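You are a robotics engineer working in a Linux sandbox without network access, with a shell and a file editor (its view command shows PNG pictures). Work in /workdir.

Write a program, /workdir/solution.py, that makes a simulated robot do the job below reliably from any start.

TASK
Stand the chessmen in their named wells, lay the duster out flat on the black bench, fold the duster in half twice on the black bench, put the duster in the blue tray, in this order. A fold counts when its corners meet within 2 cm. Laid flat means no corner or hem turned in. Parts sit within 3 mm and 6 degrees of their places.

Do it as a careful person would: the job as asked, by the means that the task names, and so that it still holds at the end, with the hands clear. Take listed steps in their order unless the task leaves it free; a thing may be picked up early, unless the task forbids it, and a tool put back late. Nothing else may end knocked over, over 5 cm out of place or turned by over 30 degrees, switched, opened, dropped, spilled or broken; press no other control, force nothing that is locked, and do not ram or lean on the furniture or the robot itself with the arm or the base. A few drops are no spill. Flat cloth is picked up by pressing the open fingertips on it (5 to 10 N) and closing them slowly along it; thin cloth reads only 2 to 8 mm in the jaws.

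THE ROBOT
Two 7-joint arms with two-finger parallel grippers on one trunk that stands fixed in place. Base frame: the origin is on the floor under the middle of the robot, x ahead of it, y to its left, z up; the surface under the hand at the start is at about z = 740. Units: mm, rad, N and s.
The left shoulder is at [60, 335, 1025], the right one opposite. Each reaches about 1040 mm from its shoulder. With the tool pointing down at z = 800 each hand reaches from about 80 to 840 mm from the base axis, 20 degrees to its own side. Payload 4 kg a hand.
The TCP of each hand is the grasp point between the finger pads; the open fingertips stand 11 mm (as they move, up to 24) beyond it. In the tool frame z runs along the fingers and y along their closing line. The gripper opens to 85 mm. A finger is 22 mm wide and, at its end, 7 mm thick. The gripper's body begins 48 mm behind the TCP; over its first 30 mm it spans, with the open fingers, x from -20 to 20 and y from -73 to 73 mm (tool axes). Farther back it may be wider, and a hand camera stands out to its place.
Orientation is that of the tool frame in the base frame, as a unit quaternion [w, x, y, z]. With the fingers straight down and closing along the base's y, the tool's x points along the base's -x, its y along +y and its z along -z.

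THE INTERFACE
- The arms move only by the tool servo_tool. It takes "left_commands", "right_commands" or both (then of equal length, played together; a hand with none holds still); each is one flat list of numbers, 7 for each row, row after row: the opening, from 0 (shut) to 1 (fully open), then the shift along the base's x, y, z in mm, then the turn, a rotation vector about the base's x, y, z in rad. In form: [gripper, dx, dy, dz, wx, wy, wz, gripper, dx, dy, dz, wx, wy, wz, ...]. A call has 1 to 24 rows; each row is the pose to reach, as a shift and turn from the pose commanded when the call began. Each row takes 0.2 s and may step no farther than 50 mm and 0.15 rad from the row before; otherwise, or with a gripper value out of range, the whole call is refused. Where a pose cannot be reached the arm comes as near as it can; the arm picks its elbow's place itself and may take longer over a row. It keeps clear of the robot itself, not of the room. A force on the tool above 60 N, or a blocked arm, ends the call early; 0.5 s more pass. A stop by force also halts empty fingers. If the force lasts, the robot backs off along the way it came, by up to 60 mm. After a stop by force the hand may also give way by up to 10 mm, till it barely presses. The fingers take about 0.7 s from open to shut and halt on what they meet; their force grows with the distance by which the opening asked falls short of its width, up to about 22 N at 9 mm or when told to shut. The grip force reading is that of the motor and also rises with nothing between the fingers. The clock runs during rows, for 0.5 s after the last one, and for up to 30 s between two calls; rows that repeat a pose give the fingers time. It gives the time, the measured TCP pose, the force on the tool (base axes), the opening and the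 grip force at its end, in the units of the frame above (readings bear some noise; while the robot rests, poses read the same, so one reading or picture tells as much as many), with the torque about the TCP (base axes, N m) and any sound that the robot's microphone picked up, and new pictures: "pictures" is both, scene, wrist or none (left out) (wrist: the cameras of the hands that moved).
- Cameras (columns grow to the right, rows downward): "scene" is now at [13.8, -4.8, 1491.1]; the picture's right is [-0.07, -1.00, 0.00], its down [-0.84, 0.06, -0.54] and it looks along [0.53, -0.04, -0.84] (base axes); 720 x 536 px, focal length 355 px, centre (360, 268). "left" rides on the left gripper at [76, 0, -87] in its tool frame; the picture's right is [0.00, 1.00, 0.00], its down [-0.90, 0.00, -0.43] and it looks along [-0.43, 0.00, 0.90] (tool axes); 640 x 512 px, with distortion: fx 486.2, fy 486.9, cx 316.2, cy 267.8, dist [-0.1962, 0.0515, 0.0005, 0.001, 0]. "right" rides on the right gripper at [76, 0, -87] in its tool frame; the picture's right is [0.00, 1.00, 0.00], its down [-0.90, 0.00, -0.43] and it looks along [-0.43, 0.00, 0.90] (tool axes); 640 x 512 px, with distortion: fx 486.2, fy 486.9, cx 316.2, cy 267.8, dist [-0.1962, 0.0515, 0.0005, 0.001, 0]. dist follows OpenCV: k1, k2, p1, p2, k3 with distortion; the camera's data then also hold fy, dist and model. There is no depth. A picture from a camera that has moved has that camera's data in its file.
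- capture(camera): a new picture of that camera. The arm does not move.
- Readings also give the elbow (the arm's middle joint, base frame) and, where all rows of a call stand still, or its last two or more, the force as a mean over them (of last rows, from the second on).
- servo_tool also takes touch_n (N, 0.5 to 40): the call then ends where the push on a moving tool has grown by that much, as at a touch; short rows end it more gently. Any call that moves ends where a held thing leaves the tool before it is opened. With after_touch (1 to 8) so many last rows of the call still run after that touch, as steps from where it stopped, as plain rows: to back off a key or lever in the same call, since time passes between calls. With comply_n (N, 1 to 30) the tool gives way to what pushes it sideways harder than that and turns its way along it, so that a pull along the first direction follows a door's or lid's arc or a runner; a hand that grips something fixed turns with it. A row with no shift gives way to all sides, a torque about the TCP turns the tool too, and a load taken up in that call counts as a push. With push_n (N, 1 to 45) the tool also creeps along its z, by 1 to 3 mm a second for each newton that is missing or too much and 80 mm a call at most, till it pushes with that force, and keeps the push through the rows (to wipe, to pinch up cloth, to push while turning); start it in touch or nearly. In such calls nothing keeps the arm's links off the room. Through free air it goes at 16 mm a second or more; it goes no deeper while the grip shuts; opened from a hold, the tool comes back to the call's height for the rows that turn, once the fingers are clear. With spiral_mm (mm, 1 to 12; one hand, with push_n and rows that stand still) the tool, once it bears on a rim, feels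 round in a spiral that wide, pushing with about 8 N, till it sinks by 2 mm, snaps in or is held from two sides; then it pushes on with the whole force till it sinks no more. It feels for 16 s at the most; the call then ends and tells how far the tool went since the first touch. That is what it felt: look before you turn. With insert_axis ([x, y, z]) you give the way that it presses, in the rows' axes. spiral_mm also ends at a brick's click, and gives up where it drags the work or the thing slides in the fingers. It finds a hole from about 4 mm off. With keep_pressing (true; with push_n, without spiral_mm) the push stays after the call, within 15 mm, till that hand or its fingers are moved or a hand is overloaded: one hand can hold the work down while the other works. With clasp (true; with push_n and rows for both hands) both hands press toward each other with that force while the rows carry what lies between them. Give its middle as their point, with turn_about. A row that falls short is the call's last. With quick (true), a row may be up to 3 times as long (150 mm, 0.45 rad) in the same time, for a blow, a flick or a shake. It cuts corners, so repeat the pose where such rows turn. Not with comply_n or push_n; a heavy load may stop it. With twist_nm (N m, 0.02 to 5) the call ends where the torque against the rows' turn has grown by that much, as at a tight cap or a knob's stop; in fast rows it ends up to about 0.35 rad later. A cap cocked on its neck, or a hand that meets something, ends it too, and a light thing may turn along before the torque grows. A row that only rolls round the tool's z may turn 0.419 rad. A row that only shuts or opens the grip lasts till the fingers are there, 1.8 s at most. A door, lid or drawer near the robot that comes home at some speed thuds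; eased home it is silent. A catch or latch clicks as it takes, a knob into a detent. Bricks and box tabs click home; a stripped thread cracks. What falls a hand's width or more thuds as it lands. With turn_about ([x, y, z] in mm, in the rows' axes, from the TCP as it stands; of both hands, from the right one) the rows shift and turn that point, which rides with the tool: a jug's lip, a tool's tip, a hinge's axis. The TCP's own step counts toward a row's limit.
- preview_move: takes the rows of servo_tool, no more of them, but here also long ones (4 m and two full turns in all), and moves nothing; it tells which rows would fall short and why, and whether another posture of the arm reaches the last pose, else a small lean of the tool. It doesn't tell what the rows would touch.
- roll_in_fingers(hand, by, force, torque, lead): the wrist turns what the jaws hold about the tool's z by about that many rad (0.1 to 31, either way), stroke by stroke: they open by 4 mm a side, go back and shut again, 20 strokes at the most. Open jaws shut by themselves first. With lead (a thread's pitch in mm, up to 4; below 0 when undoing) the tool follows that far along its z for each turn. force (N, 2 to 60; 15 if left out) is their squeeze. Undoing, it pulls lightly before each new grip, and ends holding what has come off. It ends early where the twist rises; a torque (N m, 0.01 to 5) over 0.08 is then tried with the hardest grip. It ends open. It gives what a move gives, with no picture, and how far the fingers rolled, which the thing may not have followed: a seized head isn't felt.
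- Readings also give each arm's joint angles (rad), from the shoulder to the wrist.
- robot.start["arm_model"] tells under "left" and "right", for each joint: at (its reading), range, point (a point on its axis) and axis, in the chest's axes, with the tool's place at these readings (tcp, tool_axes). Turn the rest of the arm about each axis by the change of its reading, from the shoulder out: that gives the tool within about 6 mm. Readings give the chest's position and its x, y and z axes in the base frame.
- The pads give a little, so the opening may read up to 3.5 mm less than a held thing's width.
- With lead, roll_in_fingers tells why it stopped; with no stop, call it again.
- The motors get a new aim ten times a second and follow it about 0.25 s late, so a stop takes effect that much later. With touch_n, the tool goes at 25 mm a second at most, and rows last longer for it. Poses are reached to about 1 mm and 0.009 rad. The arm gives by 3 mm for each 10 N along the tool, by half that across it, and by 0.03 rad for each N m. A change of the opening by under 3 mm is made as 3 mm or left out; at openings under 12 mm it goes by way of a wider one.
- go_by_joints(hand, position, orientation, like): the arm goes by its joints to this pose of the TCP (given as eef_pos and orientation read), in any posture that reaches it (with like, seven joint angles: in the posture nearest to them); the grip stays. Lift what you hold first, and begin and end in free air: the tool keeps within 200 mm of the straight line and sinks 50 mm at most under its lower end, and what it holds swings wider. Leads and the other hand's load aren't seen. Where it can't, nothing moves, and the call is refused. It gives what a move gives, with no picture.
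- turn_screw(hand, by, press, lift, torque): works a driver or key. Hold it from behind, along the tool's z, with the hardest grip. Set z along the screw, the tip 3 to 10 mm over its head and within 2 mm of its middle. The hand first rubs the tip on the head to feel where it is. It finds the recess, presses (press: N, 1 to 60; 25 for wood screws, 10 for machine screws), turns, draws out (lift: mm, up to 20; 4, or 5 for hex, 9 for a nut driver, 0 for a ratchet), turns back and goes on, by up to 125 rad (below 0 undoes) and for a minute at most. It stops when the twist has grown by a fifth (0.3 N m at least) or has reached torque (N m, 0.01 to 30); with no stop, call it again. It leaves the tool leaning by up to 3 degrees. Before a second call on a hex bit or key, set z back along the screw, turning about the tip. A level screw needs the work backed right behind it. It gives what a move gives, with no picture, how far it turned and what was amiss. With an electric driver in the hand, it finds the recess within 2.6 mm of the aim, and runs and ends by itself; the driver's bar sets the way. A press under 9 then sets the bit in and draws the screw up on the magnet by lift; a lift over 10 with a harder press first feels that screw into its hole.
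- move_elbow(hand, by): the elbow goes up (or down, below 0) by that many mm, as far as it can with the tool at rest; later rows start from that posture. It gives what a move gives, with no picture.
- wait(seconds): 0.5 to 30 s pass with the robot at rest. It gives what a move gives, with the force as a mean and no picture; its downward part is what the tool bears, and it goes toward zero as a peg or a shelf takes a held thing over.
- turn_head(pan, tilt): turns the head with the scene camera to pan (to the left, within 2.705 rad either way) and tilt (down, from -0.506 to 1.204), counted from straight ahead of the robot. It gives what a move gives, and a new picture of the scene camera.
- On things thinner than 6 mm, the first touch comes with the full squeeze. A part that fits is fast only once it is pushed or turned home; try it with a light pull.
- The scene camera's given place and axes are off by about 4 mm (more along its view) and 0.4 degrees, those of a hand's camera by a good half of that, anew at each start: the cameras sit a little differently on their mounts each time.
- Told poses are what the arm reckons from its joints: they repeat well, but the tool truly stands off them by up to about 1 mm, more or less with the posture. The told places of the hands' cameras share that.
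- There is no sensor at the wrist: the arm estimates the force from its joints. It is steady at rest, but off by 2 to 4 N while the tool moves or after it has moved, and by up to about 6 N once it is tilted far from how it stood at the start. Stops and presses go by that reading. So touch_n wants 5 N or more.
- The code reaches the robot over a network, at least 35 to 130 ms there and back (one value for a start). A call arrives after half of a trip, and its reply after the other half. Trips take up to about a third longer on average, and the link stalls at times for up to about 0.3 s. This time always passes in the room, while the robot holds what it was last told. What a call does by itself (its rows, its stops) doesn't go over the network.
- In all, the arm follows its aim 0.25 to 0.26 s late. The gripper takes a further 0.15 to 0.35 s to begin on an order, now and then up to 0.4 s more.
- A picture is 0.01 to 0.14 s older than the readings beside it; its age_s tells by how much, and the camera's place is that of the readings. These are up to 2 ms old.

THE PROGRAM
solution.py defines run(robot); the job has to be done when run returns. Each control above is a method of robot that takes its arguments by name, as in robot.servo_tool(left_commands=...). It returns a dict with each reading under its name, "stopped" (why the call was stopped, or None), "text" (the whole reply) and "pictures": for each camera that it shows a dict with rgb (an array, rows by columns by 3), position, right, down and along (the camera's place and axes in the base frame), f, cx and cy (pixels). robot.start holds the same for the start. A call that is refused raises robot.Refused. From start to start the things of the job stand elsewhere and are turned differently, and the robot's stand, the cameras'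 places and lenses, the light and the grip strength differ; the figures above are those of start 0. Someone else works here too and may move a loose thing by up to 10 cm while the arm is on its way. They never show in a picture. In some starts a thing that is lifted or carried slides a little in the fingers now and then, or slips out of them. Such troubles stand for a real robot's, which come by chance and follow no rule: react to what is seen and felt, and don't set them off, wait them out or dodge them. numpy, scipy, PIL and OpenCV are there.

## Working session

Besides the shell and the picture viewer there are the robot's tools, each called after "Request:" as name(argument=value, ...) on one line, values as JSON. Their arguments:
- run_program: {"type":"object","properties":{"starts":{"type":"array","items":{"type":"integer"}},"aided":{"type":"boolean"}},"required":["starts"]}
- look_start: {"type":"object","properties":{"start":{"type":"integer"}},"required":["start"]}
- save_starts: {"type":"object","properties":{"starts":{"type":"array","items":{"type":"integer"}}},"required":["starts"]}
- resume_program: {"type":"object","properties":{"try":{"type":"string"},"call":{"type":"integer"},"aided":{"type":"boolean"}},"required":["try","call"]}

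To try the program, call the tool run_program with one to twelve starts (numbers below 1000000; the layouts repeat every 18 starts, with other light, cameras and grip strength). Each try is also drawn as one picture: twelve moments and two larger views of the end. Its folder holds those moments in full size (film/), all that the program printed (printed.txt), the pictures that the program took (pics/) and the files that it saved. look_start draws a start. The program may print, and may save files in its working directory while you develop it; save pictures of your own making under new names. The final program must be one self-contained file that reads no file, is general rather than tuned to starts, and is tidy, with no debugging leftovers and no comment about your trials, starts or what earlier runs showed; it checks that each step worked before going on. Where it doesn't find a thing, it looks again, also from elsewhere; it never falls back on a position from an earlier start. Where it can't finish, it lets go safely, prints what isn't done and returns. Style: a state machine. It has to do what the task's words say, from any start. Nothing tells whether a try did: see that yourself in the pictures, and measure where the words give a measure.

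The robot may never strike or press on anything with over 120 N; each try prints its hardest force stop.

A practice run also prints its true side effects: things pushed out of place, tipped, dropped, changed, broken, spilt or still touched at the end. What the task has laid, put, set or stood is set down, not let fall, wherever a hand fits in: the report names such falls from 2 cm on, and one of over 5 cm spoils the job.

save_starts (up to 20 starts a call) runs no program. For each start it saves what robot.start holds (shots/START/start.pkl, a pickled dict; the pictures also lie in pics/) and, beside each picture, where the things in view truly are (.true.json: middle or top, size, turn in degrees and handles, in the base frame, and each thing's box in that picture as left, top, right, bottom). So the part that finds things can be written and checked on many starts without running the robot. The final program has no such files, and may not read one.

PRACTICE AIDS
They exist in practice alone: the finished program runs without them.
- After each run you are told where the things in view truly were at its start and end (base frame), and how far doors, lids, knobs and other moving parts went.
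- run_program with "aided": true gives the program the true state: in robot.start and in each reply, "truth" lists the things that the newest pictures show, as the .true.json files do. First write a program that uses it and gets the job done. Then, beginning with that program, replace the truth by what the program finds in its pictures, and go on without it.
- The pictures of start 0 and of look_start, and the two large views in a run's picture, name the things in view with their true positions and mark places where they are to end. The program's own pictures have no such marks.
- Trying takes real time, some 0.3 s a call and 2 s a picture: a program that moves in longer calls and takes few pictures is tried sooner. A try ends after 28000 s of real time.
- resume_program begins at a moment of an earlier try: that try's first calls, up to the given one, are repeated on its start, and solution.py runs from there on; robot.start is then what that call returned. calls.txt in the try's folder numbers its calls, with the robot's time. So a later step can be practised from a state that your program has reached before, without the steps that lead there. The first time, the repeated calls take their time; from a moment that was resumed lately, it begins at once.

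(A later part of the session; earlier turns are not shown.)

```bash
cd /workdir && cat src/c_view.py src/d_colour.py src/h_duster.py dev/dbg.py dev/x14.py dev/e.py dev/build.sh
```

```text
# ---------------------------------------------------------------- pictures

class View:
    """A picture without lens distortion, and its pinhole camera."""

    def __init__(self, picture, mount_error=None):
        self.rgb = np.ascontiguousarray(picture['rgb'])
        self.valid = np.ones(self.rgb.shape[:2], bool)
        self.f = float(picture['f'])
        self.centre = np.array([picture['cx'], picture['cy']], float)
        if 'dist' in picture:
            self._undistort(picture)
        axes = np.array([picture[k] for k in ('right', 'down', 'along')], float).T
        self.told = np.array(picture['position'], float), Rotation.from_matrix(axes).as_matrix()
        self.correct(np.zeros(6) if mount_error is None else mount_error)

    def _undistort(self, picture, border=45):
        height, width = self.valid.shape
        lens = np.array([[self.f, 0, self.centre[0]],
                         [0, picture.get('fy', self.f), self.centre[1]], [0, 0, 1]])
        self.centre = self.centre + border
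        pinhole = np.array([[self.f, 0, self.centre[0]], [0, self.f, self.centre[1]], [0, 0, 1]])
        u, v = cv2.initUndistortRectifyMap(lens, np.array(picture['dist'], float), None, pinhole,
                                           (width + 2 * border, height + 2 * border), cv2.CV_32FC1)
        self.rgb = cv2.remap(self.rgb, u, v, cv2.INTER_LINEAR, borderMode=cv2.BORDER_REPLICATE)
        self.valid = (u > 1) & (u < width - 2) & (v > 1) & (v < height - 2)

    def correct(self, mount_error):
        """Applies the camera's mounting error: a shift and a turn in its own axes."""
        position, axes = self.told
        self.position = position + axes @ mount_error[:3]
        self.axes = axes @ turn(mount_error[3:])

    def project(self, points):
        local = (np.asarray(points, float) - self.position) @ self.axes
        return self.centre + self.f * local[..., :2] / np.maximum(local[..., 2:], 1.0)

    def rays(self, pixels):
        return at_height((np.asarray(pixels, float) - self.centre) / self.f, 1.0) @ self.axes.T

    def on_plane(self, pixels, z):
        rays = self.rays(pixels)
        return self.position + rays * (z - self.position[2]) / np.minimum(rays[..., 2:], -1e-3)

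    def sample(self, image, points):
        """The image's values where these points appear; zero outside the picture."""
        pixels = self.project(points).astype(np.float32)
        return pick(image, pixels)

    def sees(self, points):
        return self.sample(self.valid, points) > 0.99


def pick(image, pixels):
    """Bilinear samples of an image at an array of pixel positions."""
    image = np.asarray(image, np.float32)
    flat = np.asarray(pixels, np.float32).reshape(-1, 2)
    width = 1024
    padded = np.resize(flat, (-(-max(len(flat), 1) // width), width, 2))
    values = cv2.remap(image, padded, None, cv2.INTER_LINEAR).reshape(-1, *image.shape[2:])
    return values[:len(flat)].reshape(np.shape(pixels)[:-1] + image.shape[2:])


def channels(view):
    return cv2.GaussianBlur(view.rgb.astype(np.float32), (0, 0), 0.6).transpose(2, 0, 1)


def cleaned(mask, smallest):
    """The mask without specks and pinholes of fewer pixels than `smallest`."""
    for _ in range(2):
        _, labels, stats, _ = cv2.connectedComponentsWithStats(mask.astype(np.uint8))
        mask = ~(mask & (stats[:, cv2.CC_STAT_AREA] >= smallest)[labels])
    return mask


def red_mask(view):
    r, g, b = channels(view)
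    excess = r - np.maximum(g, b)
    core = cleaned((excess > 0.42 * r) & (excess > 20) & (g - b < 0.2 * excess), 6)
    plateau = cv2.dilate(np.where(core, excess, 0), np.ones((5, 5)))
    glint = (np.minimum(g, b) > 75) & (excess > 0.12 * r + 8) & (g - b < 0.45 * excess)
    grown = core | glint | ((plateau > 0) & (excess > 0.5 * plateau))
    mask = ndimage.binary_propagation(core, mask=grown & (ndimage.distance_transform_edt(~core) < 9))
    return cleaned(mask & (glint | (excess > 0.45 * plateau)), 25) & view.valid


def yellow_mask(view):
    r, g, b = channels(view)
    excess = g - b
    core = cleaned((excess > 0.42 * g) & (excess > 18) & (g > 0.68 * r), 25)
    plateau = cv2.dilate(excess, np.ones((5, 5)))
    faint = (excess > 0.2 * g + 3) & (g > 0.62 * r) & (excess > 0.5 * plateau)
    near = ndimage.distance_transform_edt(~core) < 14
    mask = ndimage.binary_propagation(core, mask=core | (faint & near))
    mask &= (excess > 0.5 * plateau) | ndimage.binary_erosion(ndimage.binary_fill_holes(mask), iterations=3)
    holes = ndimage.binary_fill_holes(mask)
    return (mask | holes & ~grow(cleaned(holes & (excess < 0.1 * g), 150), 2)) & view.valid


def blue_mask(view):
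    r, g, b = channels(view)
    return cleaned((b - r > 0.35 * b) & (b - r > 25), 25) & view.valid


def paleness(view):
    """Log brightness of the weakest colour: high on the stand and the leaflet."""
    return np.log(channels(view).min(0) + 10)


def signed_distance(mask):
    """Pixels to the mask's outline, negative inside."""
    def distance(m):
        return cv2.distanceTransform(m.astype(np.uint8), cv2.DIST_L2, cv2.DIST_MASK_PRECISE)
    field = np.where(mask, 0.5 - distance(mask), distance(~mask) - 0.5)
    return cv2.GaussianBlur(field.astype(np.float32), (0, 0), 1.0)


def grow(mask, radius):
    size = 2 * int(radius) + 1
    disc = cv2.getStructuringElement(cv2.MORPH_ELLIPSE, (size, size))
    return cv2.dilate(mask.astype(np.uint8), disc) > 0


def blobs(mask, smallest=1):
    """The mask's connected parts as arrays of pixels, the largest first."""
    count, labels, stats, _ = cv2.connectedComponentsWithStats(mask.astype(np.uint8))
    order = sorted(range(1, count), key=lambda k: -stats[k, cv2.CC_STAT_AREA])
    return [np.argwhere(labels == k)[:, ::-1] for k in order
            if stats[k, cv2.CC_STAT_AREA] >= smallest]


def silhouette(view, parts):
    """The pixels covered by convex parts, each given by its vertices."""
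    mask = np.zeros(view.valid.shape, np.uint8)
    for part in parts:
        pixels = np.clip(view.project(part), -4000, 4000)
        cv2.fillConvexPoly(mask, cv2.convexHull(np.round(pixels * 8).astype(np.int32)), 1, shift=3)
    return mask > 0


class Plan:
    """A square grid over part of the bench; rows run along x, columns along y."""

    def __init__(self, low, high, cell):
        self.low, self.cell = np.array(low, float), cell
        axes = [np.arange(a, b, cell) for a, b in zip(low, high)]
        self.points = np.stack(np.meshgrid(*axes, indexing='ij'), -1)
        self.shape = self.points.shape[:2]

    def of(self, view, image, z=BENCH_Z):
        return view.sample(image, at_height(self.points, z))

    def pixels(self, xy):
        return ((np.asarray(xy, float)[..., :2] - self.low) / self.cell)[..., ::-1]

    def places(self, pixels):
        return self.low + self.cell * np.asarray(pixels, float)[..., ::-1]

    def value(self, image, xy):
        return pick(image, self.pixels(xy))



# ---------------------------------------------------------------- the duster's shape

SIDE = 290.0
CLOTH_Z = BENCH_Z + 1.0


def fit_line(points):
    """A point on the best line, its direction (first point to last) and the points' scatter."""
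    middle = points.mean(0)
    direction = np.linalg.svd(points - middle, full_matrices=False)[2][0]
    direction *= np.sign(direction @ (points[-1] - points[0])) or 1
    return middle, direction, np.std((points - middle) @ left_of(direction))


def crossing(a, along_a, b, along_b):
    slant = left_of(along_a) @ along_b
    return b + along_b * (left_of(along_a) @ (a - b)) / (slant if abs(slant) > 0.05 else 0.05)


class Spot:
    """A place on the duster's outline: a corner or a piece of hem, unless `doubt` is high."""

    def __init__(self, index, place, hems, marks, scales):
        self.index, self.place, self.hems, self.marks = index, place, hems, np.array(marks)
        self.inward = unit(left_of(hems[1] - hems[0]))
        self.is_tip = hems[0] @ hems[1] > -0.9
        self.doubt = float(np.sum(np.log1p((self.marks / scales) ** 2)) + self.is_tip * 10 * max(abs(marks[0]) - 0.3, 0))


def weave(view, yellow):
    """The cloth's fine texture, free of shading and of even contrast."""
    inside = ndimage.binary_erosion(yellow).astype(np.float32)
    shade = np.log(view.rgb[..., :2].mean(2, dtype=np.float32) + 10) * inside

    def smoothed(sigma):
        return cv2.GaussianBlur(shade, (0, 0), sigma) / (cv2.GaussianBlur(inside, (0, 0), sigma) + 1e-4)

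    texture = (smoothed(0.8) - smoothed(2.8)) * inside
    return texture / np.sqrt(cv2.GaussianBlur(texture ** 2, (0, 0), 3.5) + 1e-5)


class Shape:
    """The duster on the bench, from several views: its outline and its height everywhere."""

    def __init__(self, views, hidden, around):
        masks = [yellow_mask(view) for view in views]
        found = blobs(masks[0], 1500)
        if not found:
            raise Setback('the duster is not to be seen')
        places = np.concatenate([view.on_plane(np.argwhere(mask)[::20, ::-1], CLOTH_Z)[:, :2]
                                 for view, mask in zip(views, masks)])
        places = places[np.abs(places - around).max(1) < 330]
        self.plan = plan = Plan(np.round(places.min(0)) - 25, np.round(places.max(0)) + 25, 1.0)
        layers = [np.dstack([weave(view, mask), signed_distance(mask | covered | ~view.valid),
                             view.valid & ~covered]).astype(np.float32)
                  for view, mask, covered in zip(views, masks, hidden)]
        levels = np.cumsum(np.linspace(1.2, 2.6, 42)) - 5.2
        matches, inside = [], np.zeros(plan.shape, bool)
        for level in levels:
            texture, distance, known = np.moveaxis([plan.of(view, layer, CLOTH_Z + level)
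                                                    for view, layer in zip(views, layers)], 3, 0)
            count = known.sum(0)
            solid = (distance.max(0) <= 0) & (count > 1.5)
            match = solid * (texture.sum(0) ** 2 - (texture ** 2).sum(0)) / np.maximum(count * (count - 1), 6)
            weight = cv2.GaussianBlur(solid.astype(np.float32), (0, 0), 3.5) + 0.15
            match = (cv2.GaussianBlur(match, (0, 0), 3.5) + 0.4 * cv2.GaussianBlur(match, (0, 0), 9)) / weight
            matches.append(np.where(distance.max(0) < 1.5, match, -1))
            inside |= solid & (level > -1)
        found = blobs(inside, 2000)
        if not found:
            raise Setback('the duster is not to be seen')
        self.mask = np.zeros(plan.shape, bool)
        self.mask[found[0][:, 1], found[0][:, 0]] = True
        self.mask = ndimage.binary_fill_holes(self.mask)
        self.whole = not (grow(self.mask, 3) & (sum(plan.of(v, layer[..., 2]) for v, layer in zip(views, layers)) < 1.5)).any()
        self.area, self.centre = float(self.mask.sum()), plan.places(found[0].mean(0))
        self.outline = self._outline()
        self.height = self._height(np.array(matches), levels)

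    def _height(self, matches, levels):
        """The best matching level in each cell, counted from where the cloth lies lowest."""
        best = np.clip(matches.argmax(0), 1, len(levels) - 2)
        before, top, after = (np.take_along_axis(matches, best[None] + k, 0)[0] for k in (-1, 0, 1))
        between = np.clip(0.5 * (before - after) / np.minimum(before + after - 2 * top, -1e-6), -0.5, 0.5)
        height = cv2.medianBlur(np.interp(best + between, np.arange(len(levels)), levels).astype(np.float32), 5)
        core = ndimage.binary_erosion(self.mask, iterations=3)
        height = height[tuple(ndimage.distance_transform_edt(~core, return_distances=False, return_indices=True))]
        low = height[core & (height < 2.0)]
        self.floor = float(np.percentile(low, 35)) if len(low) > 1500 else 0.0
        return height - self.floor

    def _outline(self):
        """The outline, counter-clockwise, a point to the millimetre."""
        contours, _ = cv2.findContours(self.mask.astype(np.uint8), cv2.RETR_EXTERNAL, cv2.CHAIN_APPROX_NONE)
        points = ndimage.gaussian_filter1d(self.plan.places(max(contours, key=len)[:, 0]), 1.0, 0, mode='wrap')
        if cv2.contourArea(points.astype(np.float32), True) < 0:
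            points = points[::-1]
        loop = np.concatenate([points, points[:1]])
        marks = np.append(0, np.cumsum(np.linalg.norm(np.diff(loop, axis=0), axis=1)))
        return np.stack([np.interp(np.arange(0, marks[-1] - 0.5), marks, c) for c in loop.T], 1)

    def stretch(self, first, last):
        return self.outline[np.arange(first, last) % len(self.outline)]

    def covers(self, points):
        return self.plan.value(self.mask, points) > 0.5

    def height_at(self, points):
        return self.plan.value(self.height, points)

    def tips(self):
        before = self.outline - np.roll(self.outline, 14, 0)
        after = np.roll(self.outline, -14, 0) - self.outline
        bend = wrap(np.arctan2(*after.T[::-1]) - np.arctan2(*before.T[::-1]))
        peaks = (bend == ndimage.maximum_filter1d(bend, 25, mode='wrap')) & (bend > 0.6)
        return sorted((self._tip(k) for k in np.flatnonzero(peaks)), key=lambda tip: tip.doubt)

    def _tip(self, k):
        sides = self.stretch(k - 30, k - 3)[::-1], self.stretch(k + 4, k + 31)
        (a, along_a, scatter_a), (b, along_b, scatter_b) = map(fit_line, sides)
        angle = np.arccos(np.clip(along_a @ along_b, -1, 1))
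        rounding = np.linalg.norm(self.stretch(k - 4, k + 5) - crossing(a, along_a, b, along_b), axis=1).min()
        steps = Plan((4, 4), (36, 36), 2).points.reshape(-1, 2)
        heights = self.height_at(self.outline[k] + steps[steps.sum(1) < 52] @ [along_a, along_b])
        marks = [angle - np.pi / 2, max(rounding - 1.5, 0), max(scatter_a, scatter_b),
                 max(np.median(heights), 0), np.subtract(*np.percentile(heights, [90, 10]))]
        return Spot(k, self.outline[k], (along_a, along_b), marks, [0.22, 1.6, 0.6, 2.5, 4.0])

    def hems(self):
        """Spots along the outline where it runs straight."""
        spots = []
        for k in range(0, len(self.outline), 12):
            _, along, scatter = fit_line(self.stretch(k - 30, k + 31))
            steps = Plan((-26, 4), (27, 28), 2).points.reshape(-1, 2)
            heights = self.height_at(self.outline[k] + steps @ [along, left_of(along)])
            marks = [scatter, max(np.median(heights), 0), np.subtract(*np.percentile(heights, [90, 10]))]
            if scatter < 1.6:
                spots.append(Spot(k, self.outline[k], (-along, along), marks, [0.6, 1.5, 3.0]))
        return sorted(spots, key=lambda spot: spot.doubt)

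    def break_between(self, a, b):
        """How far the outline between two spots is from being one smooth hem on the bench."""
        count, breaks = len(self.outline), []
        for first, last in ((a.index, b.index), (b.index, a.index)):
            last += count * (last < first)
            if 60 < last - first < SIDE + 20:
                points = self.stretch(first + 4, last - 3)[::10]
                turns = np.abs(wrap(np.diff(np.arctan2(*np.diff(points, axis=0).T[::-1]))))
                breaks.append(np.sort(turns)[-2:].sum() / 0.8 + np.median(self.height_at(points)) / 8)
        return min(breaks + [3.0])

    def crest(self):
        """The highest fold: its place, its height and the bearing that it runs in."""
        smooth = cv2.GaussianBlur(self.height * self.mask, (0, 0), 7)
        peak = np.array(np.unravel_index(smooth.argmax(), smooth.shape))
        place, yaws = self.plan.places(peak[::-1]), np.arange(12) * np.pi / 12
        sides = np.array([self.plan.value(smooth, place + 28 * side * heading(yaws + np.pi / 2).T) for side in (1, -1)])
        return place, float(smooth.max()), yaws[(sides.sum(0) + sides.max(0)).argmin()]

# ---- DEV ONLY
import time as _time, json as _json
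_T0=_time.time()
def log(*a):
    print(*[np.round(v,1).tolist() if isinstance(v,np.ndarray) else (round(float(v),2) if isinstance(v,(float,np.floating)) else v) for v in a],flush=True)
def brief(arm,tag=''):
    r=arm.body.readings; log(tag,'t',r['t'],arm.name[0],arm.position,'F',arm.reading('contact_force'),'o',arm.opening,'g',arm.reading('grip_force'),(r['stopped'] or '')[:40],'rt',round(_time.time()-_T0))
def truth(body,name='duster',cam='scene'):
    if cam: body.look(cam)
    out=[t for t in body.readings.get('truth',[]) if t['name']==name]
    if name=='duster':
        if not out: return None
        t=out[0]; log('duster',np.array(t['own_corners']).astype(int).tolist(),'open',t['lies_open'],'top',t['top_z'],'t',body.readings['t'],'rt',round(_time.time()-_T0)); return np.array(t['own_corners'],float)
    return out
def loadpic(path):
    path=path[:-4] if path.endswith('.png') else path
    d=_json.load(open(path+'.json')); d['rgb']=cv2.imread(path+'.png')[:,:,::-1].copy(); return d
def crop(path,size=90,out=450):
    v=View(loadpic(path)); bl=blobs(yellow_mask(v))
    if not bl: return cv2.resize(v.rgb,(out,out))
    c=((bl[0].min(0)+bl[0].max(0))/2).astype(int); size=max(size,int(np.ptp(bl[0],axis=0).max()/2+10))
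    im=cv2.copyMakeBorder(v.rgb,500,500,500,500,cv2.BORDER_CONSTANT)[c[1]+500-size:c[1]+500+size,c[0]+500-size:c[0]+500+size]
    im=cv2.resize(im,(out,out),interpolation=cv2.INTER_CUBIC); p=path.split('/'); cv2.putText(im,p[-3][-7:]+' '+p[-1][:5],(3,14),0,.5,(0,255,0),1); return im
def sheet(ims,cols=4,out='pics/m.png'):
    ims=list(ims)
    while len(ims)%cols: ims.append(ims[0]*0)
    cv2.imwrite(out,np.vstack([np.hstack(ims[i:i+cols]) for i in range(0,len(ims),cols)])[:,:,::-1])
import pickle as _pickle
_LOG=[]; _N=[0]
def flog(*a):
    if not _LOG: _LOG.append(open('log.txt','w'))
    print(*[np.round(v,1).tolist() if isinstance(v,np.ndarray) else (round(float(v),2) if isinstance(v,(float,np.floating)) else v) for v in a],file=_LOG[0],flush=True)
def true_duster(body):
    t=[t for t in body.readings.get('truth') or [] if t['name']=='duster']
    return t[0] if t else None
_TR=[]
def trace(body,control,arguments):
    if not _TR: _TR.append(open('trace.txt','w')); _TR.append(0)
    _TR[1]+=1; r=body.readings; f=lambda k,n=0:' '.join(f'{v:.{n}f}' for v in np.atleast_1d(r.get(k,0)))
    print(_TR[1],f"{r['t']:.1f}",control[:7],*[f'{k}={v}' for k,v in arguments.items() if 'comm' not in k and np.isscalar(v)],*[f"|{a[0]} {f(a+'_eef_pos',1)} F {f(a+'_contact_force',1)} o {f(a+'_opening',1)} q {f(a+'_joint angles',1)}" for a in ('left','right')],(r.get('stopped') or '')[:70],file=_TR[0],flush=True)
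def draw_shape(shape,views,C=None,marks=(),half=220):
    p=Plan(shape.centre-half,shape.centre+half+.5,1.); H=shape.plan.value(shape.height,p.points); M=shape.covers(p.points)
    v=views[0]; im=v.sample(v.rgb,at_height(p.points,CLOTH_Z+ndimage.gaussian_filter(H,3)*M)).astype(np.uint8)
    col=cv2.applyColorMap(np.clip(np.sqrt((np.maximum(H,-1)+1)/45)*255,0,255).astype(np.uint8),cv2.COLORMAP_TURBO)[...,::-1]*M[...,None]
    out=[]
    for k,im in enumerate((im,col)):
        im=im[::-1,::-1].astype(np.uint8).copy(); Q=lambda q:tuple(int(v) for v in np.array(im.shape[1::-1])-1-np.round(p.pixels(q)))
        if C is not None:
            for c in C: cv2.circle(im,Q(c),5,(0,255,0) if c[2]<745 else (255,255,255),1)
        if k:
            for t in shape.tips()[:6]: cv2.putText(im,f'{t.doubt:.0f}',Q(t.place-14*t.inward-[5,-5]),0,.55,(255,255,255),2)
        else: cv2.putText(im,f'c {shape.centre[0]:.0f},{shape.centre[1]:.0f} a{shape.area/SIDE**2:.2f}',(4,2*half-6),0,.5,(255,255,255),1)
        out.append(im[:2*half,:2*half])
    return np.vstack(out)
def dump(job,views,hidden,centre):
    t=true_duster(job.body); C=np.array(t['own_corners']) if t else None; s=job.shape
    flog('scan',_N[0],'area',s.area/SIDE**2,'floor',s.floor,'true',t and t['lies_open'],C,'t',job.body.readings['t'],'rt',_time.time()-_T0)
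    for tip in s.tips()[:6]: flog('   tip',tip.place,tip.doubt,np.round(tip.marks,2).tolist(),'true' if C is not None and np.linalg.norm(C-at_height(tip.place,741),axis=1).min()<7 else '')
    cv2.imwrite(f'scan{_N[0]:02d}.png',draw_shape(s,views,C)[:,:,::-1])
    _pickle.dump(dict(centre=centre,truth=t,views=[dict(jpg=cv2.imencode('.jpg',v.rgb,[1,97])[1],valid=np.packbits(v.valid),hidden=np.packbits(h),f=v.f,centre=v.centre,position=v.position,axes=v.axes) for v,h in zip(views,hidden)]),open(f'scan{_N[0]:02d}.pkl','wb')); _N[0]+=1
def load_scan(path):
    d=_pickle.load(open(path,'rb')); views=[]; hidden=[]
    for q in d['views']:
        v=View.__new__(View); v.rgb=cv2.imdecode(q['jpg'],1); sh=v.rgb.shape[:2]; un=lambda a:np.unpackbits(a)[:sh[0]*sh[1]].reshape(sh)>0
        v.valid=un(q['valid']); v.f,v.centre,v.position,v.axes=q['f'],q['centre'],q['position'],q['axes']; views.append(v); hidden.append(un(q['hidden']))
    return views,hidden,d['centre'],d['truth']
class Both(Cloth,Chess): pass
def setup14(robot):
    job=Both(robot); b=job.body; L,R=b.arms
    b.mount_errors={'left':np.array([2.33,-2.77,1.62,*np.radians([.07,.17,.07])]),'right':np.array([1.4,-3,-1.8,*np.radians([.02,-.09,.01])])}
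    job.tray=Tray(441.1,-330,0); job.stand=Stand(528.5,270.6,np.radians(329.54)); job.choose_lane()
    return job,b,L,R
SHOTS=[]
def shot(b,arm,txt=''):
    v=b.look(arm.name); c=v.project(arm.position+20*arm.frame[:,2]).astype(int)
    im=cv2.copyMakeBorder(v.rgb,200,200,200,200,0)[c[1]+200-150:c[1]+200+90,c[0]+200-150:c[0]+200+150].copy()
    cv2.putText(im,f'{txt} o{arm.opening:.1f} z{arm.position[2]:.1f} F{arm.reading("contact_force")[2]:.0f}',(3,14),0,.45,(255,0,0),1); SHOTS.append(im)
def trial(job,arm,xy,yaw,opening,force,steps,anchor=(0,0),film=True):
    b=job.body; h=Hold(arm,np.array(xy,float),heading(yaw),opening,anchor); arm.grip=opening
    arm.move(h.pose(60)); job.glide({arm:[h.pose(5)]},14); job.press([h],force)
    if film: shot(b,arm,'press')
    last=opening
    for group in steps:
        b.servo({arm:[[o/85,*h.anchor*(last-o)/2,0,0,0,0] for o in group]},push_n=force); last=arm.grip=group[-1]
        if film: shot(b,arm,str(last))
    arm.shift(20*UP,step=7); o=arm.opening
    if film: shot(b,arm,'up')
    arm.shift(-16*UP,step=7); job.press([h],5)
    b.servo({arm:[[o_/85,*-h.anchor*o_/2,0,0,0,0] for o_ in np.linspace(14,opening+2,3)]},push_n=5); arm.grip=opening+2
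    arm.shift(30*UP,step=15)
    if film: shot(b,arm,'after')
    return o
def run(robot):
    job,b,L,R=setup14(robot)
    L.move(job.stand_by(L))
    c=np.array([371,-200.]); d=unit([1,1.05])
    trial(job,R,c+30*d,bearing(d)+np.pi,30,7,[[25,19,14],[0]])
    trial(job,R,(372+17,-120),np.pi,34,7,[[27,21,14],[0]])
    trial(job,R,(372+17,-60),np.pi,34,7,[[27,21,14],[0]],anchor=(0,1))
    trial(job,R,(520,-200+17),np.pi/2,46,10,[[40,34,28,22,18,14],[0]])
    trial(job,R,(450,-200+17),np.pi/2,34,14,[[27,21,14],[0]])
    sheet(SHOTS,5,'shots.png')
#!/bin/bash
# build.sh [experiment.py ...] : concatenates the sources into solution.py
cd /workdir
cat src/*.py dev/dbg.py > dev/lib.py
if [ -n "$1" ]; then cat dev/lib.py "$@" > solution.py; else cat src/*.py > solution.py; fi
python3 -m py_compile solution.py
```

```bash
cd /workdir && cat src/k_chessjob.py src/g_hand.py
```

```text
# ---------------------------------------------------------------- the job

CAMERA_IN_TOOL = np.array([76.0, 0.0, -87.0])
PAD_HALF_LENGTH = 19.0
LEANS = np.radians([0, 10, -10, 20, -20, 30, -30])


def surface_points(man):
    """Points about 6 mm apart that enclose a chessman."""
    ring = heading(np.arange(10) * np.pi / 5).T
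    levels = np.append(np.arange(0, man.kind.height, 6.0), man.kind.height)
    points = []
    for z in levels:
        near = man.kind.points[np.abs(man.kind.points[:, 2] - z) < 4]
        radius = np.hypot(near[:, 0], near[:, 1]).max() if len(near) else 10.0
        points.append(at_height(radius * ring, z))
    return man.place(np.concatenate(points))


def grasp_pose(kind, foot, yaw, lean):
    """The hand's pose for holding a standing chessman by its head."""
    frame = tool_frame(yaw, lean)
    pad_middle = foot + (kind.tip_height + PAD_HALF_LENGTH) * UP
    return pad_middle - (fingertip_reach(kind.width) - PAD_HALF_LENGTH) * frame[:, 2], frame


class Workplace:
    """What is known about the bench, and safe ways over it."""

    def __init__(self, robot):
        self.body = Body(robot)
        self.left, self.right = self.body.arms
        self.stand = self.leaflet = self.tray = None
        self.loose = []    # chessmen on the bench
        self.seated = {}   # chessmen by well
        self.spots = []    # red things not yet looked at closely

    def seated_man(self, well):
        man = self.seated[well]
        return Man(man.kind, self.stand.place(WELLS[well], WELL_FLOOR), turn_z(self.stand.yaw) @ man.frame)

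    @property
    def men(self):
        return self.loose + [self.seated_man(well) for well in self.seated]

    def obstacles(self, but=None):
        """Points on everything that the hands must keep clear of."""
        points = [surface_points(man) for man in self.men if man is not but]
        for spot in self.spots:
            points += [surface_points(Man(KINDS['KING'], at_height(spot, BENCH_Z), np.eye(3)))]
        if self.stand:
            points.append(self.stand.place(Plan(-Stand.half, Stand.half + 1, 10).points.reshape(-1, 2)))
        if self.leaflet:
            points.append(self.leaflet.points)
        if self.tray:
            points.append(self.tray.place(edge_model(Tray.half, 0)[0][::2]))
        return np.concatenate(points) if points else np.zeros((0, 3))

    def travel(self, arm, goal, frame, load=None, but=None, step=45.0):
        """Goes up, over and down to a pose, at the lowest height that is clear.

        `load` holds points of what is carried, in the tool frame.
        """
        goal, start, points = np.asarray(goal, float), arm.position, self.obstacles(but)
        outward = unit((start + goal)[:2] / 2 - arm.shoulder[:2])

        def safe(position, row_frame):
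            span = arm.posture(position, row_frame)[0]
            if not 250 < span < 728 or hand_clearance(position, row_frame, arm.grip, points) < 14:
                return False
            if load is None:
                return True
            carried = position + load @ row_frame.T
            near = points[np.linalg.norm(points - carried.mean(0), axis=1) < 80]
            return not len(near) or np.linalg.norm(near[:, None] - carried, axis=2).min() > 14

        lowest = min(start[2], goal[2])
        for rise, bow in itertools.product(np.arange(0, 330, 20), (0, 70)):
            height = lowest + rise
            first, last = at_height(start, max(height, start[2])), at_height(goal, max(height, goal[2]))
            across = [(last, frame)]
            if bow:
                across.insert(0, ((first + last) / 2 + at_height(bow * outward, 0), None))
            if all(safe(*row[1:]) for row in arm.path(across, 25.0, start=first)):
                ends = [(first, None)] if first[2] > start[2] + 1 else []
                return arm.move(*ends, *across, *([(goal, frame)] if last[2] > goal[2] + 1 else []), step=step)
        raise Setback(f'no clear way for the {arm.name} hand')

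    def park(self, *arms):
        """Takes the hands out of the head camera's view of the bench."""
        for arm in arms or self.body.arms:
            place = np.array([380.0, 560.0 if arm is self.left else -480.0, 1060.0])
            if np.linalg.norm(arm.position - place) > 20:
                self.travel(arm, place, tool_frame(arm.side * np.pi / 2))

    def look_poses(self, arm, target, distance, slant, yaws, lean=0.0):
        """Hand poses from which its camera sees the target `slant` off the vertical."""
        points, poses = self.obstacles(), []
        for yaw in yaws:
            frame = tool_frame(yaw, max(slant - 0.42, lean))
            eye = target + distance * at_height(-np.sin(slant) * heading(yaw), np.cos(slant))
            position = eye - frame @ CAMERA_IN_TOOL
            if arm.can_reach(position, frame) and hand_clearance(position, frame, arm.grip, points) > 18:
                poses.append((yaw, position, frame))
        return poses

    def effort(self, arm, position, frame):
        """A measure of how far the wrist must turn for a pose, and of how near its limit it gets."""
        roll = arm.posture(position, frame)[2]
        return abs(roll - arm.roll) + 4 * max(abs(roll - np.pi) - 2.3, 0)


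class Chess(Workplace):
    """States that stand the chessmen in their wells. The left hand does this work."""

    def __init__(self, robot):
        super().__init__(robot)
        self.labels = None
        self.man = self.well = self.grasp = self.held = None

    def survey(self):
        """Looks over the bench with the head camera."""
        self.park()
        view = self.body.aim_head((480, 170, BENCH_Z))
        hidden = robot_in(view, self.body)
        stand, strength = search_stand(view, hidden, (250, -350), (850, 700))
        if strength < 0.3:
            raise Setback('the stand is not to be seen')
        if not self.stand or np.linalg.norm(stand.centre - self.stand.centre) > 25:
            half_turns = np.round((self.stand.yaw - stand.yaw) / np.pi) if self.stand else 0
            self.stand = Stand(*stand.centre, stand.yaw + np.pi * half_turns)
        self.leaflet = find_leaflet(view, hidden | grow(silhouette(view, [stand.solid]), 3)) or self.leaflet
        red = red_mask(view) & ~hidden
        if self.leaflet:
            red &= ~silhouette(view, [self.leaflet.solid]) | ~grow(white_mask(view, hidden), 3)
            red &= ~ndimage.binary_erosion(silhouette(view, [self.leaflet.solid]), iterations=8)
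        self.loose = [man for man in self.loose
                      if grow(red, 3)[silhouette(view, man.parts) & ~hidden].mean() > 0.7]
        self.spots = red_spots(view, red & ~self.known_red(view, 4))
        flog('survey',self.stand.pose,'spots',np.array(self.spots),'leaflet',self.leaflet and self.leaflet.solid[:2,:2]) #DBG
        return self.calibrate if self.labels is None else self.identify

    def known_red(self, view, margin):
        return grow(silhouette(view, [part for man in self.men for part in man.parts]), margin)

    def stand_view(self):
        view = self.body.look('left')
        return PlateView(Stand, view, fingers_in(view, self.left))

    def calibrate(self):
        """Measures the stand and the hand camera's mounting from all round, and reads the labels."""
        arm, stand, views = self.left, self.stand, []
        arm.set_grip(FULL_OPENING)
        self.body.mount_errors.pop('left', None)
        base = bearing(stand.centre - arm.shoulder[:2])
        for roll, distance in ((0.8, 270), (2.35, 240), (3.9, 270), (5.45, 240)):
            yaws = base + roll + np.array([0, 0.3, -0.3, 0.6, -0.6])
            poses = self.look_poses(arm, stand.place((0, 0)), distance, 0.36, yaws)
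            if not poses:
                continue
            self.travel(arm, *poses[0][1:])
            seen = self.stand_view()
            guess, _ = search_stand(seen.view, ~seen.clear, stand.centre - 120, stand.centre + 120)
            found = seen.locate(guess, free_height=3)
            flog('calib view',found.pose[:2],np.degrees(found.yaw),found.support) #DBG
            if found.support > 0.6:
                if np.linalg.norm(found.centre - stand.centre) > 12:
                    views = []
                self.stand = stand = found
                views.append(seen)
        if len(views) < 3:
            raise Setback('the stand could not be measured')
        error, stand, gap = calibrate_camera(views, stand)
        labels, match = read_labels(views, stand)
        flog('calib',np.round(error[:3],2).tolist(),np.degrees(error[3:]).round(2).tolist(),stand.pose[:2],np.degrees(stand.yaw),'gap',gap,labels,match) #DBG
        if gap > 0.8 or match < 0.15:
            raise Setback('the stand could not be read')
        self.body.mount_errors['left'], self.stand, self.labels = error, stand, labels
        return self.identify

    def red_view(self):
        view = self.body.look('left')
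        return RedView(view, fingers_in(view, self.left) | yellow_mask(view))

    def identify(self):
        """Looks at a red thing from the side to tell which chessman it is."""
        if not self.spots:
            return self.choose
        arm = self.left
        spot = min(self.spots, key=lambda s: np.linalg.norm(s - arm.position[:2]))
        others = [s for s in self.spots if s is not spot] + [man.position[:2] for man in self.men]

        def crowding(yaw):
            offsets = (np.reshape(others, (-1, 2)) - spot) @ turn_z(yaw)[:2, :2]
            return np.sum((np.abs(offsets[:, 0]) < 115) * np.maximum(42 - np.abs(offsets[:, 1]), 0))

        poses = self.look_poses(arm, at_height(spot, BENCH_Z + 30), 260, 0.8, np.arange(24) * np.pi / 12)
        for _ in range(3):
            if not poses:
                break
            yaw, position, frame = min(poses, key=lambda p: crowding(p[0]) + 3 * self.effort(arm, *p[1:]))
            poses = [p for p in poses if abs(wrap(p[0] - yaw)) > 0.7]
            self.travel(arm, position, frame)
            self.recognise(self.red_view())
            if not any(s is spot for s in self.spots):
                return self.identify
        self.spots = [s for s in self.spots if s is not spot]
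        return self.identify

    def recognise(self, red):
        """Adds the chessmen that this view shows beyond doubt."""
        view = red.view
        known = self.known_red(view, 3)
        for pixels in blobs(red.mask, 300):
            rows = pixels[:, 1], pixels[:, 0]
            place = view.on_plane(pixels.mean(0), BENCH_Z + 25)
            offset = place - view.position
            if (known[rows].mean() > 0.3 or not red.clear[rows].all() or np.linalg.norm(offset) > 380
                    or np.hypot(*offset[:2]) < -0.7 * offset[2]):
                continue
            fits = standing_men(red, pixels, KINDS.values())
            best, rival = fits[0], next(man for man in fits if man.kind is not fits[0].kind)
            explained = grow(silhouette(view, best.parts), 3)[rows].mean()
            log('  fit',best.kind.name,best.position[:2],np.degrees(best.facing),best.misfit,rival.kind.name,rival.misfit,explained) #DBG
            if best.misfit < 0.45 and rival.misfit > 1.4 * best.misfit and explained > 0.97:
                best.sighting = red
                self.loose.append(best)
                self.spots = [s for s in self.spots if np.linalg.norm(s - best.middle[:2]) > 35]

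    def choose(self):
        """Picks the next chessman, in the leaflet's order, with its well and the way to hold it."""
        free = [well for well in range(len(WELLS)) if well not in self.seated]
        if not free:
            return self.inspect
        options = []
        for man, well in itertools.product(self.loose, free):
            rank = list(KINDS).index(man.kind.name)
            if self.labels[well] == man.kind.name and not any(o[0] < rank for o in options):
                plan = self.plan_transfer(man, well)
                if plan:
                    options.append((rank, plan[0], man, well, plan[1]))
        if not options:
            raise Setback('no chessman that is still wanted can be taken')
        _, cost, self.man, self.well, self.grasp = min(options, key=lambda o: o[:2])
        log('choose',self.man.kind.name,self.man.position[:2],'well',self.well,np.degrees(np.array(self.grasp)),cost) #DBG
        return self.take

    def grasp_cost(self, kind, foot, yaw, lean, opening, points):
        position, frame = grasp_pose(kind, foot, yaw, lean)
        if not all(self.left.can_reach(position + rise * UP, frame) for rise in (0, 110)):
            return np.inf
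        gap = hand_clearance(position, frame, opening, points)
        roll = self.left.posture(position, frame)[2]
        return np.inf if gap < 2.5 else 40 / min(gap, 16) + 2 * max(abs(roll - np.pi) - 2.2, 0)

    def plan_transfer(self, man, well):
        """The cheapest (cost, (yaw to take it, lean, yaw to set it)), or None."""
        kind, points = man.kind, self.obstacles(but=man)
        seat = self.stand.place(WELLS[well], WELL_FLOOR)
        offsets = np.arange(2) * np.pi if kind.name == 'KNIGHT' else np.arange(24) * np.pi / 12
        best = (np.inf, None)
        for lean in LEANS:
            if best[0] < 5 + 12 * abs(lean):
                break
            takes = [self.grasp_cost(kind, man.position, man.facing + o, lean, kind.width + 14, points)
                     for o in offsets]
            sets = [self.grasp_cost(kind, seat, self.stand.yaw + o, lean, kind.width + 9, points)
                    for o in offsets]
            for (a, take), (b, put) in itertools.product(zip(offsets, takes), zip(offsets, sets)):
                if kind.facets and abs(wrap(a - b, 2 * np.pi / kind.facets)) > 0.01:
                    continue
                twist = abs(wrap(man.facing + a - self.stand.yaw - b))
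                cost = take + put + 12 * abs(lean) + 0.3 * twist
                if cost < best[0]:
                    best = (cost, (a, lean, b))
        return best if best[1] else None

    def take(self):
        """Closes in on the chessman with a look at each stage, grips it and lifts it."""
        arm, man, (offset, lean, _) = self.left, self.man, self.grasp
        kind = man.kind
        arm.grip = FULL_OPENING
        for rise in (110, kind.height - kind.tip_height + 12):
            position, frame = grasp_pose(kind, man.position, man.facing + offset, lean)
            if rise > 100:
                self.travel(arm, position + rise * UP, frame)
            else:
                arm.move((position + rise * UP, frame), grip=kind.width + 14)
            red = self.red_view()
            seen = fit_man(man, [red], SLIDING[:3 if kind.facets else 2])
            log('  hover',seen.position[:2],np.degrees(seen.facing),seen.misfit) #DBG
            if seen.misfit > 0.9 or np.linalg.norm(seen.position - man.position) > 5:
                self.loose.remove(man)
                self.spots.append(man.position[:2])
                raise Setback(f'the {kind.name.lower()} is not where it was')
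            man.position, man.frame = seen.position, seen.frame
        position, frame = grasp_pose(kind, man.position, man.facing + offset, lean)
        arm.move((position + rise * UP, frame))
        if arm.shift(-rise * UP, step=8, touch_n=9):
            raise Setback('the hand met something on the way down')
        arm.set_grip(kind.width + 3)
        arm.set_grip(0)
        brief(arm,'  gripped') #DBG
        self.loose.remove(man)
        if not -4.5 < arm.opening - kind.width < 3:
            raise Setback(f'the {kind.name.lower()} is not in the fingers')
        if kind.facets:
            man.frame = turn_z(swing_and_yaw(arm.frame)[1] - offset)
        man = fit_man(man, [self.red_view()], SLIDING[:2])
        self.hold(man)
        log('  standing in grip',self.held.position,man.misfit) #DBG
        arm.shift(30 * UP, step=15)
        return self.carry

    def hold(self, man):
        """Notes a chessman's pose in the tool frame."""
        arm = self.left
        self.held = Man(man.kind, (man.position - arm.position) @ arm.frame, arm.frame.T @ man.frame)

    def in_hand(self):
        arm, held = self.left, self.held
        return Man(held.kind, arm.position + arm.frame @ held.position, arm.frame @ held.frame)

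    def check_hold(self, red):
        """Measures how the chessman now sits in the fingers."""
        arm, man = self.left, self.in_hand()
        x, y, z = arm.frame.T
        pivot = arm.position + 8 * z - man.position
        freedom = [[*x, 0, 0, 0], [*y, 0, 0, 0], [*z, 0, 0, 0],
                   [*np.cross(pivot, 0.02 * y), *0.02 * y], [*np.cross(pivot, 0.02 * x), *0.02 * x]]
        seen = fit_man(man, [red], freedom, rounds=4, stiffness=[3, 10, 1, 1, 5])
        log('  in hand',(seen.position-man.position)@arm.frame,np.degrees(rotvec_of(seen.frame@man.frame.T)@arm.frame),seen.misfit,'o',arm.opening) #DBG
        return seen

    def carry(self):
        """Brings the chessman over its well and lines it up by sight."""
        arm, (_, lean, offset) = self.left, self.grasp
        self.check_hold(self.red_view())
        frame = tool_frame(self.stand.yaw + offset, lean)
        load = surface_points(self.held)
        for gap in (45, 5):
            foot = self.stand.place(WELLS[self.well], STAND_TOP + gap)
            if gap > 10:
                self.travel(arm, foot - frame @ self.held.position, frame, load, step=35)
            else:
                arm.move((foot - frame @ self.held.position, frame), step=20)
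            red = self.red_view()
            self.check_hold(red)
            stand = PlateView(Stand, red.view, ~red.clear).fit(self.stand, (4, 2, 1.5))
            log('  stand',stand.pose[:2],np.degrees(stand.yaw),stand.support) #DBG
            if stand.support < 0.5:
                raise Setback('the stand is not where it was')
            self.stand = stand
        return self.seat

    def seat(self):
        """Lowers the chessman into its well, lets go and looks at the result."""
        arm, kind = self.left, self.held.kind
        for _ in range(3):
            miss = self.stand.place(WELLS[self.well], 0) - at_height(self.in_hand().position, 0)
            log('  miss',np.round(miss,2).tolist()) #DBG
            if np.linalg.norm(miss) < 0.35:
                break
            arm.shift(miss)
        arm.shift((WELL_FLOOR - 4 - self.in_hand().position[2]) * UP, step=3, touch_n=7)
        brief(arm,'  down'); log('  foot',self.in_hand().position,self.stand.place(WELLS[self.well])) #DBG
        if self.in_hand().position[2] > STAND_TOP - 5:
            raise Setback('the chessman did not go into its well')
        arm.set_grip(kind.width + 9)
        self.seated[self.well] = Man(kind, np.zeros(3), np.eye(3))
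        self.held = None
        arm.shift((kind.height - kind.tip_height + 50) * UP, step=20)
        seen = fit_man(self.seated_man(self.well), [self.red_view()], SLIDING)
        log('  seated',self.stand.local(seen.position)-WELLS[self.well],np.degrees(wrap(seen.facing-self.stand.yaw)),seen.misfit,'t',self.body.readings['t'],'rt',_time.time()-_T0) #DBG
        return self.choose

    def inspect(self):
        self.park()
        return None


# ---------------------------------------------------------------- the hand's shape

def finger_boxes(opening):
    """Boxes (low and high corner, tool frame) around the pads, fingers and their links."""
    tip, pad = fingertip_reach(opening), opening / 2
    one_side = [((-11, pad, tip - 38), (11, pad + 7.5, tip)),
                ((-8, pad, tip - 38), (8, pad + 13, tip - 5)),
                ((-18, max(pad - 6, 0), tip - 52), (18, pad + 30, tip - 37)),
                ((-20, max(pad - 20, 0), tip - 68), (20, min(pad + 42, 73), tip - 52)),
                ((-20, 0, -100), (20, 63 + 0.12 * opening, tip - 68))]
    other_side = [((a[0], -b[1], a[2]), (b[0], -a[1], b[2])) for a, b in one_side]
    return np.array(one_side + other_side, float)


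WRIST_BOXES = np.array([((-38, -38, -150), (38, 38, -85)), ((-52, -20, -128), (0, 20, -80)),
                        ((30, -24, -128), (100, 24, -76)), ((0, -48, -195), (90, 48, -125)),
                        ((-48, -48, -360), (48, 48, -150))], float)


def hand_boxes(opening):
    return np.concatenate([finger_boxes(opening), WRIST_BOXES])


def hand_clearance(position, frame, opening, points):
    """The least distance from the hand to any of the points."""
    local = (points - position) @ frame
    local = local[(np.abs(local[:, :2]).max(1) < 140) & (local[:, 2] < 65)]
    if len(local) == 0:
        return 40.0
    boxes = hand_boxes(opening)
    outside = np.maximum(np.maximum(boxes[:, 0] - local[:, None], local[:, None] - boxes[:, 1]), 0)
    return min(float(np.sqrt((outside ** 2).sum(2).min())), 40.0)


def hand_corners(position, frame, boxes):
    return [position + block(*box.T) @ frame.T for box in boxes]


def fingers_in(view, arm):
    """The pixels of a hand's own camera that its fingers cover."""
    parts = hand_corners(arm.position, arm.frame, finger_boxes(max(arm.opening, 0))[[0, 1, 2, 5, 6, 7]])
    return grow(silhouette(view, parts), 8)


def robot_in(view, body):
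    """The pixels of the head camera that the arms cover."""
    parts = []
    for arm in body.arms:
        joints = [arm.shoulder - 170 * UP, arm.shoulder, arm.reading('elbow'),
                  arm.position - WRIST_TO_TCP * arm.frame[:, 2]]
        for a, b in zip(joints, joints[1:]):
            parts += [ball(62, a + t * (b - a)) for t in np.linspace(0, 1, 12)]
        parts += hand_corners(arm.position, arm.frame, hand_boxes(arm.opening))
    ahead = [part for part in parts if ((part - view.position) @ view.axes[:, 2]).min() > 10]
    return grow(silhouette(view, ahead), 3)


# ---------------------------------------------------------------- the other things on the bench

LEAFLET_WIDTH, LEAFLET_DEPTH, LEAFLET_HEIGHT = 420.0, 195.0, 265.0
BENCH_PLAN = Plan((150, -860), (1150, 860), 4.0)


def white_mask(view, hidden):
    """Bright, nearly colourless pixels."""
    colours, pale = channels(view), paleness(view)
    under = view.sample(pale, at_height(BENCH_PLAN.points[40:130, 110:320], BENCH_Z))
    return (pale > np.median(under) + 0.45) & (colours.min(0) > 0.68 * colours.max(0)) & ~hidden


class Leaflet:
    """The tent card at the back of the bench, given by the ends of its front foot."""

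    def __init__(self, right_end, left_end):
        along = unit(left_end - right_end)
        spare = max(LEAFLET_WIDTH - np.linalg.norm(left_end - right_end), 0) + 5
        start, back = right_end - spare * along, -left_of(along)
        length = np.linalg.norm(left_end - right_end) + 2 * spare
        u, v = np.meshgrid(np.linspace(0, length, 36), np.linspace(0, LEAFLET_DEPTH, 41))
        rise = LEAFLET_HEIGHT * (1 - np.abs(2 * v / LEAFLET_DEPTH - 1))
        sheet = at_height(start + u[..., None] * along + v[..., None] * back, BENCH_Z + rise)
        self.points = sheet.reshape(-1, 3)
        self.solid = sheet[::20, ::35].reshape(-1, 3)


def find_leaflet(view, hidden):
    """Finds the straight front foot of the largest white thing."""
    white = cleaned(white_mask(view, hidden), 40)
    face = BENCH_PLAN.of(view, white) > 0.5
    face = cv2.morphologyEx(face.astype(np.uint8), cv2.MORPH_CLOSE, np.ones((5, 5))) > 0
    face[:75] = False
    found = blobs(face, 1500)
    if not found:
        return None
    columns = np.unique(found[0][:, 0])
    foot = BENCH_PLAN.places([(c, found[0][found[0][:, 0] == c, 1].min()) for c in columns])
    lines = [np.abs((foot - a) @ left_of(unit(b - a))) < 5
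             for a, b in itertools.combinations(foot[::5], 2) if abs(bearing(b - a) - np.pi / 2) < 0.8]
    if not lines:
        return None
    on_line = foot[max(lines, key=np.sum)]
    return Leaflet(on_line[0], on_line[-1])


def red_spots(view, mask):
    """Rough places of the red things in a mask; a long blob gives one for each end."""
    spots = []
    for pixels in blobs(mask, 12):
        places = view.on_plane(pixels, BENCH_Z + 25)[:, :2]
        area = len(pixels) * (np.linalg.norm(view.on_plane(pixels[0], BENCH_Z) - view.position) / view.f) ** 2
        if area > 250 and 150 < places[:, 0].mean() < 900 and abs(places[:, 1].mean()) < 800:
            spots.append(places.mean(0))
    return spots
```

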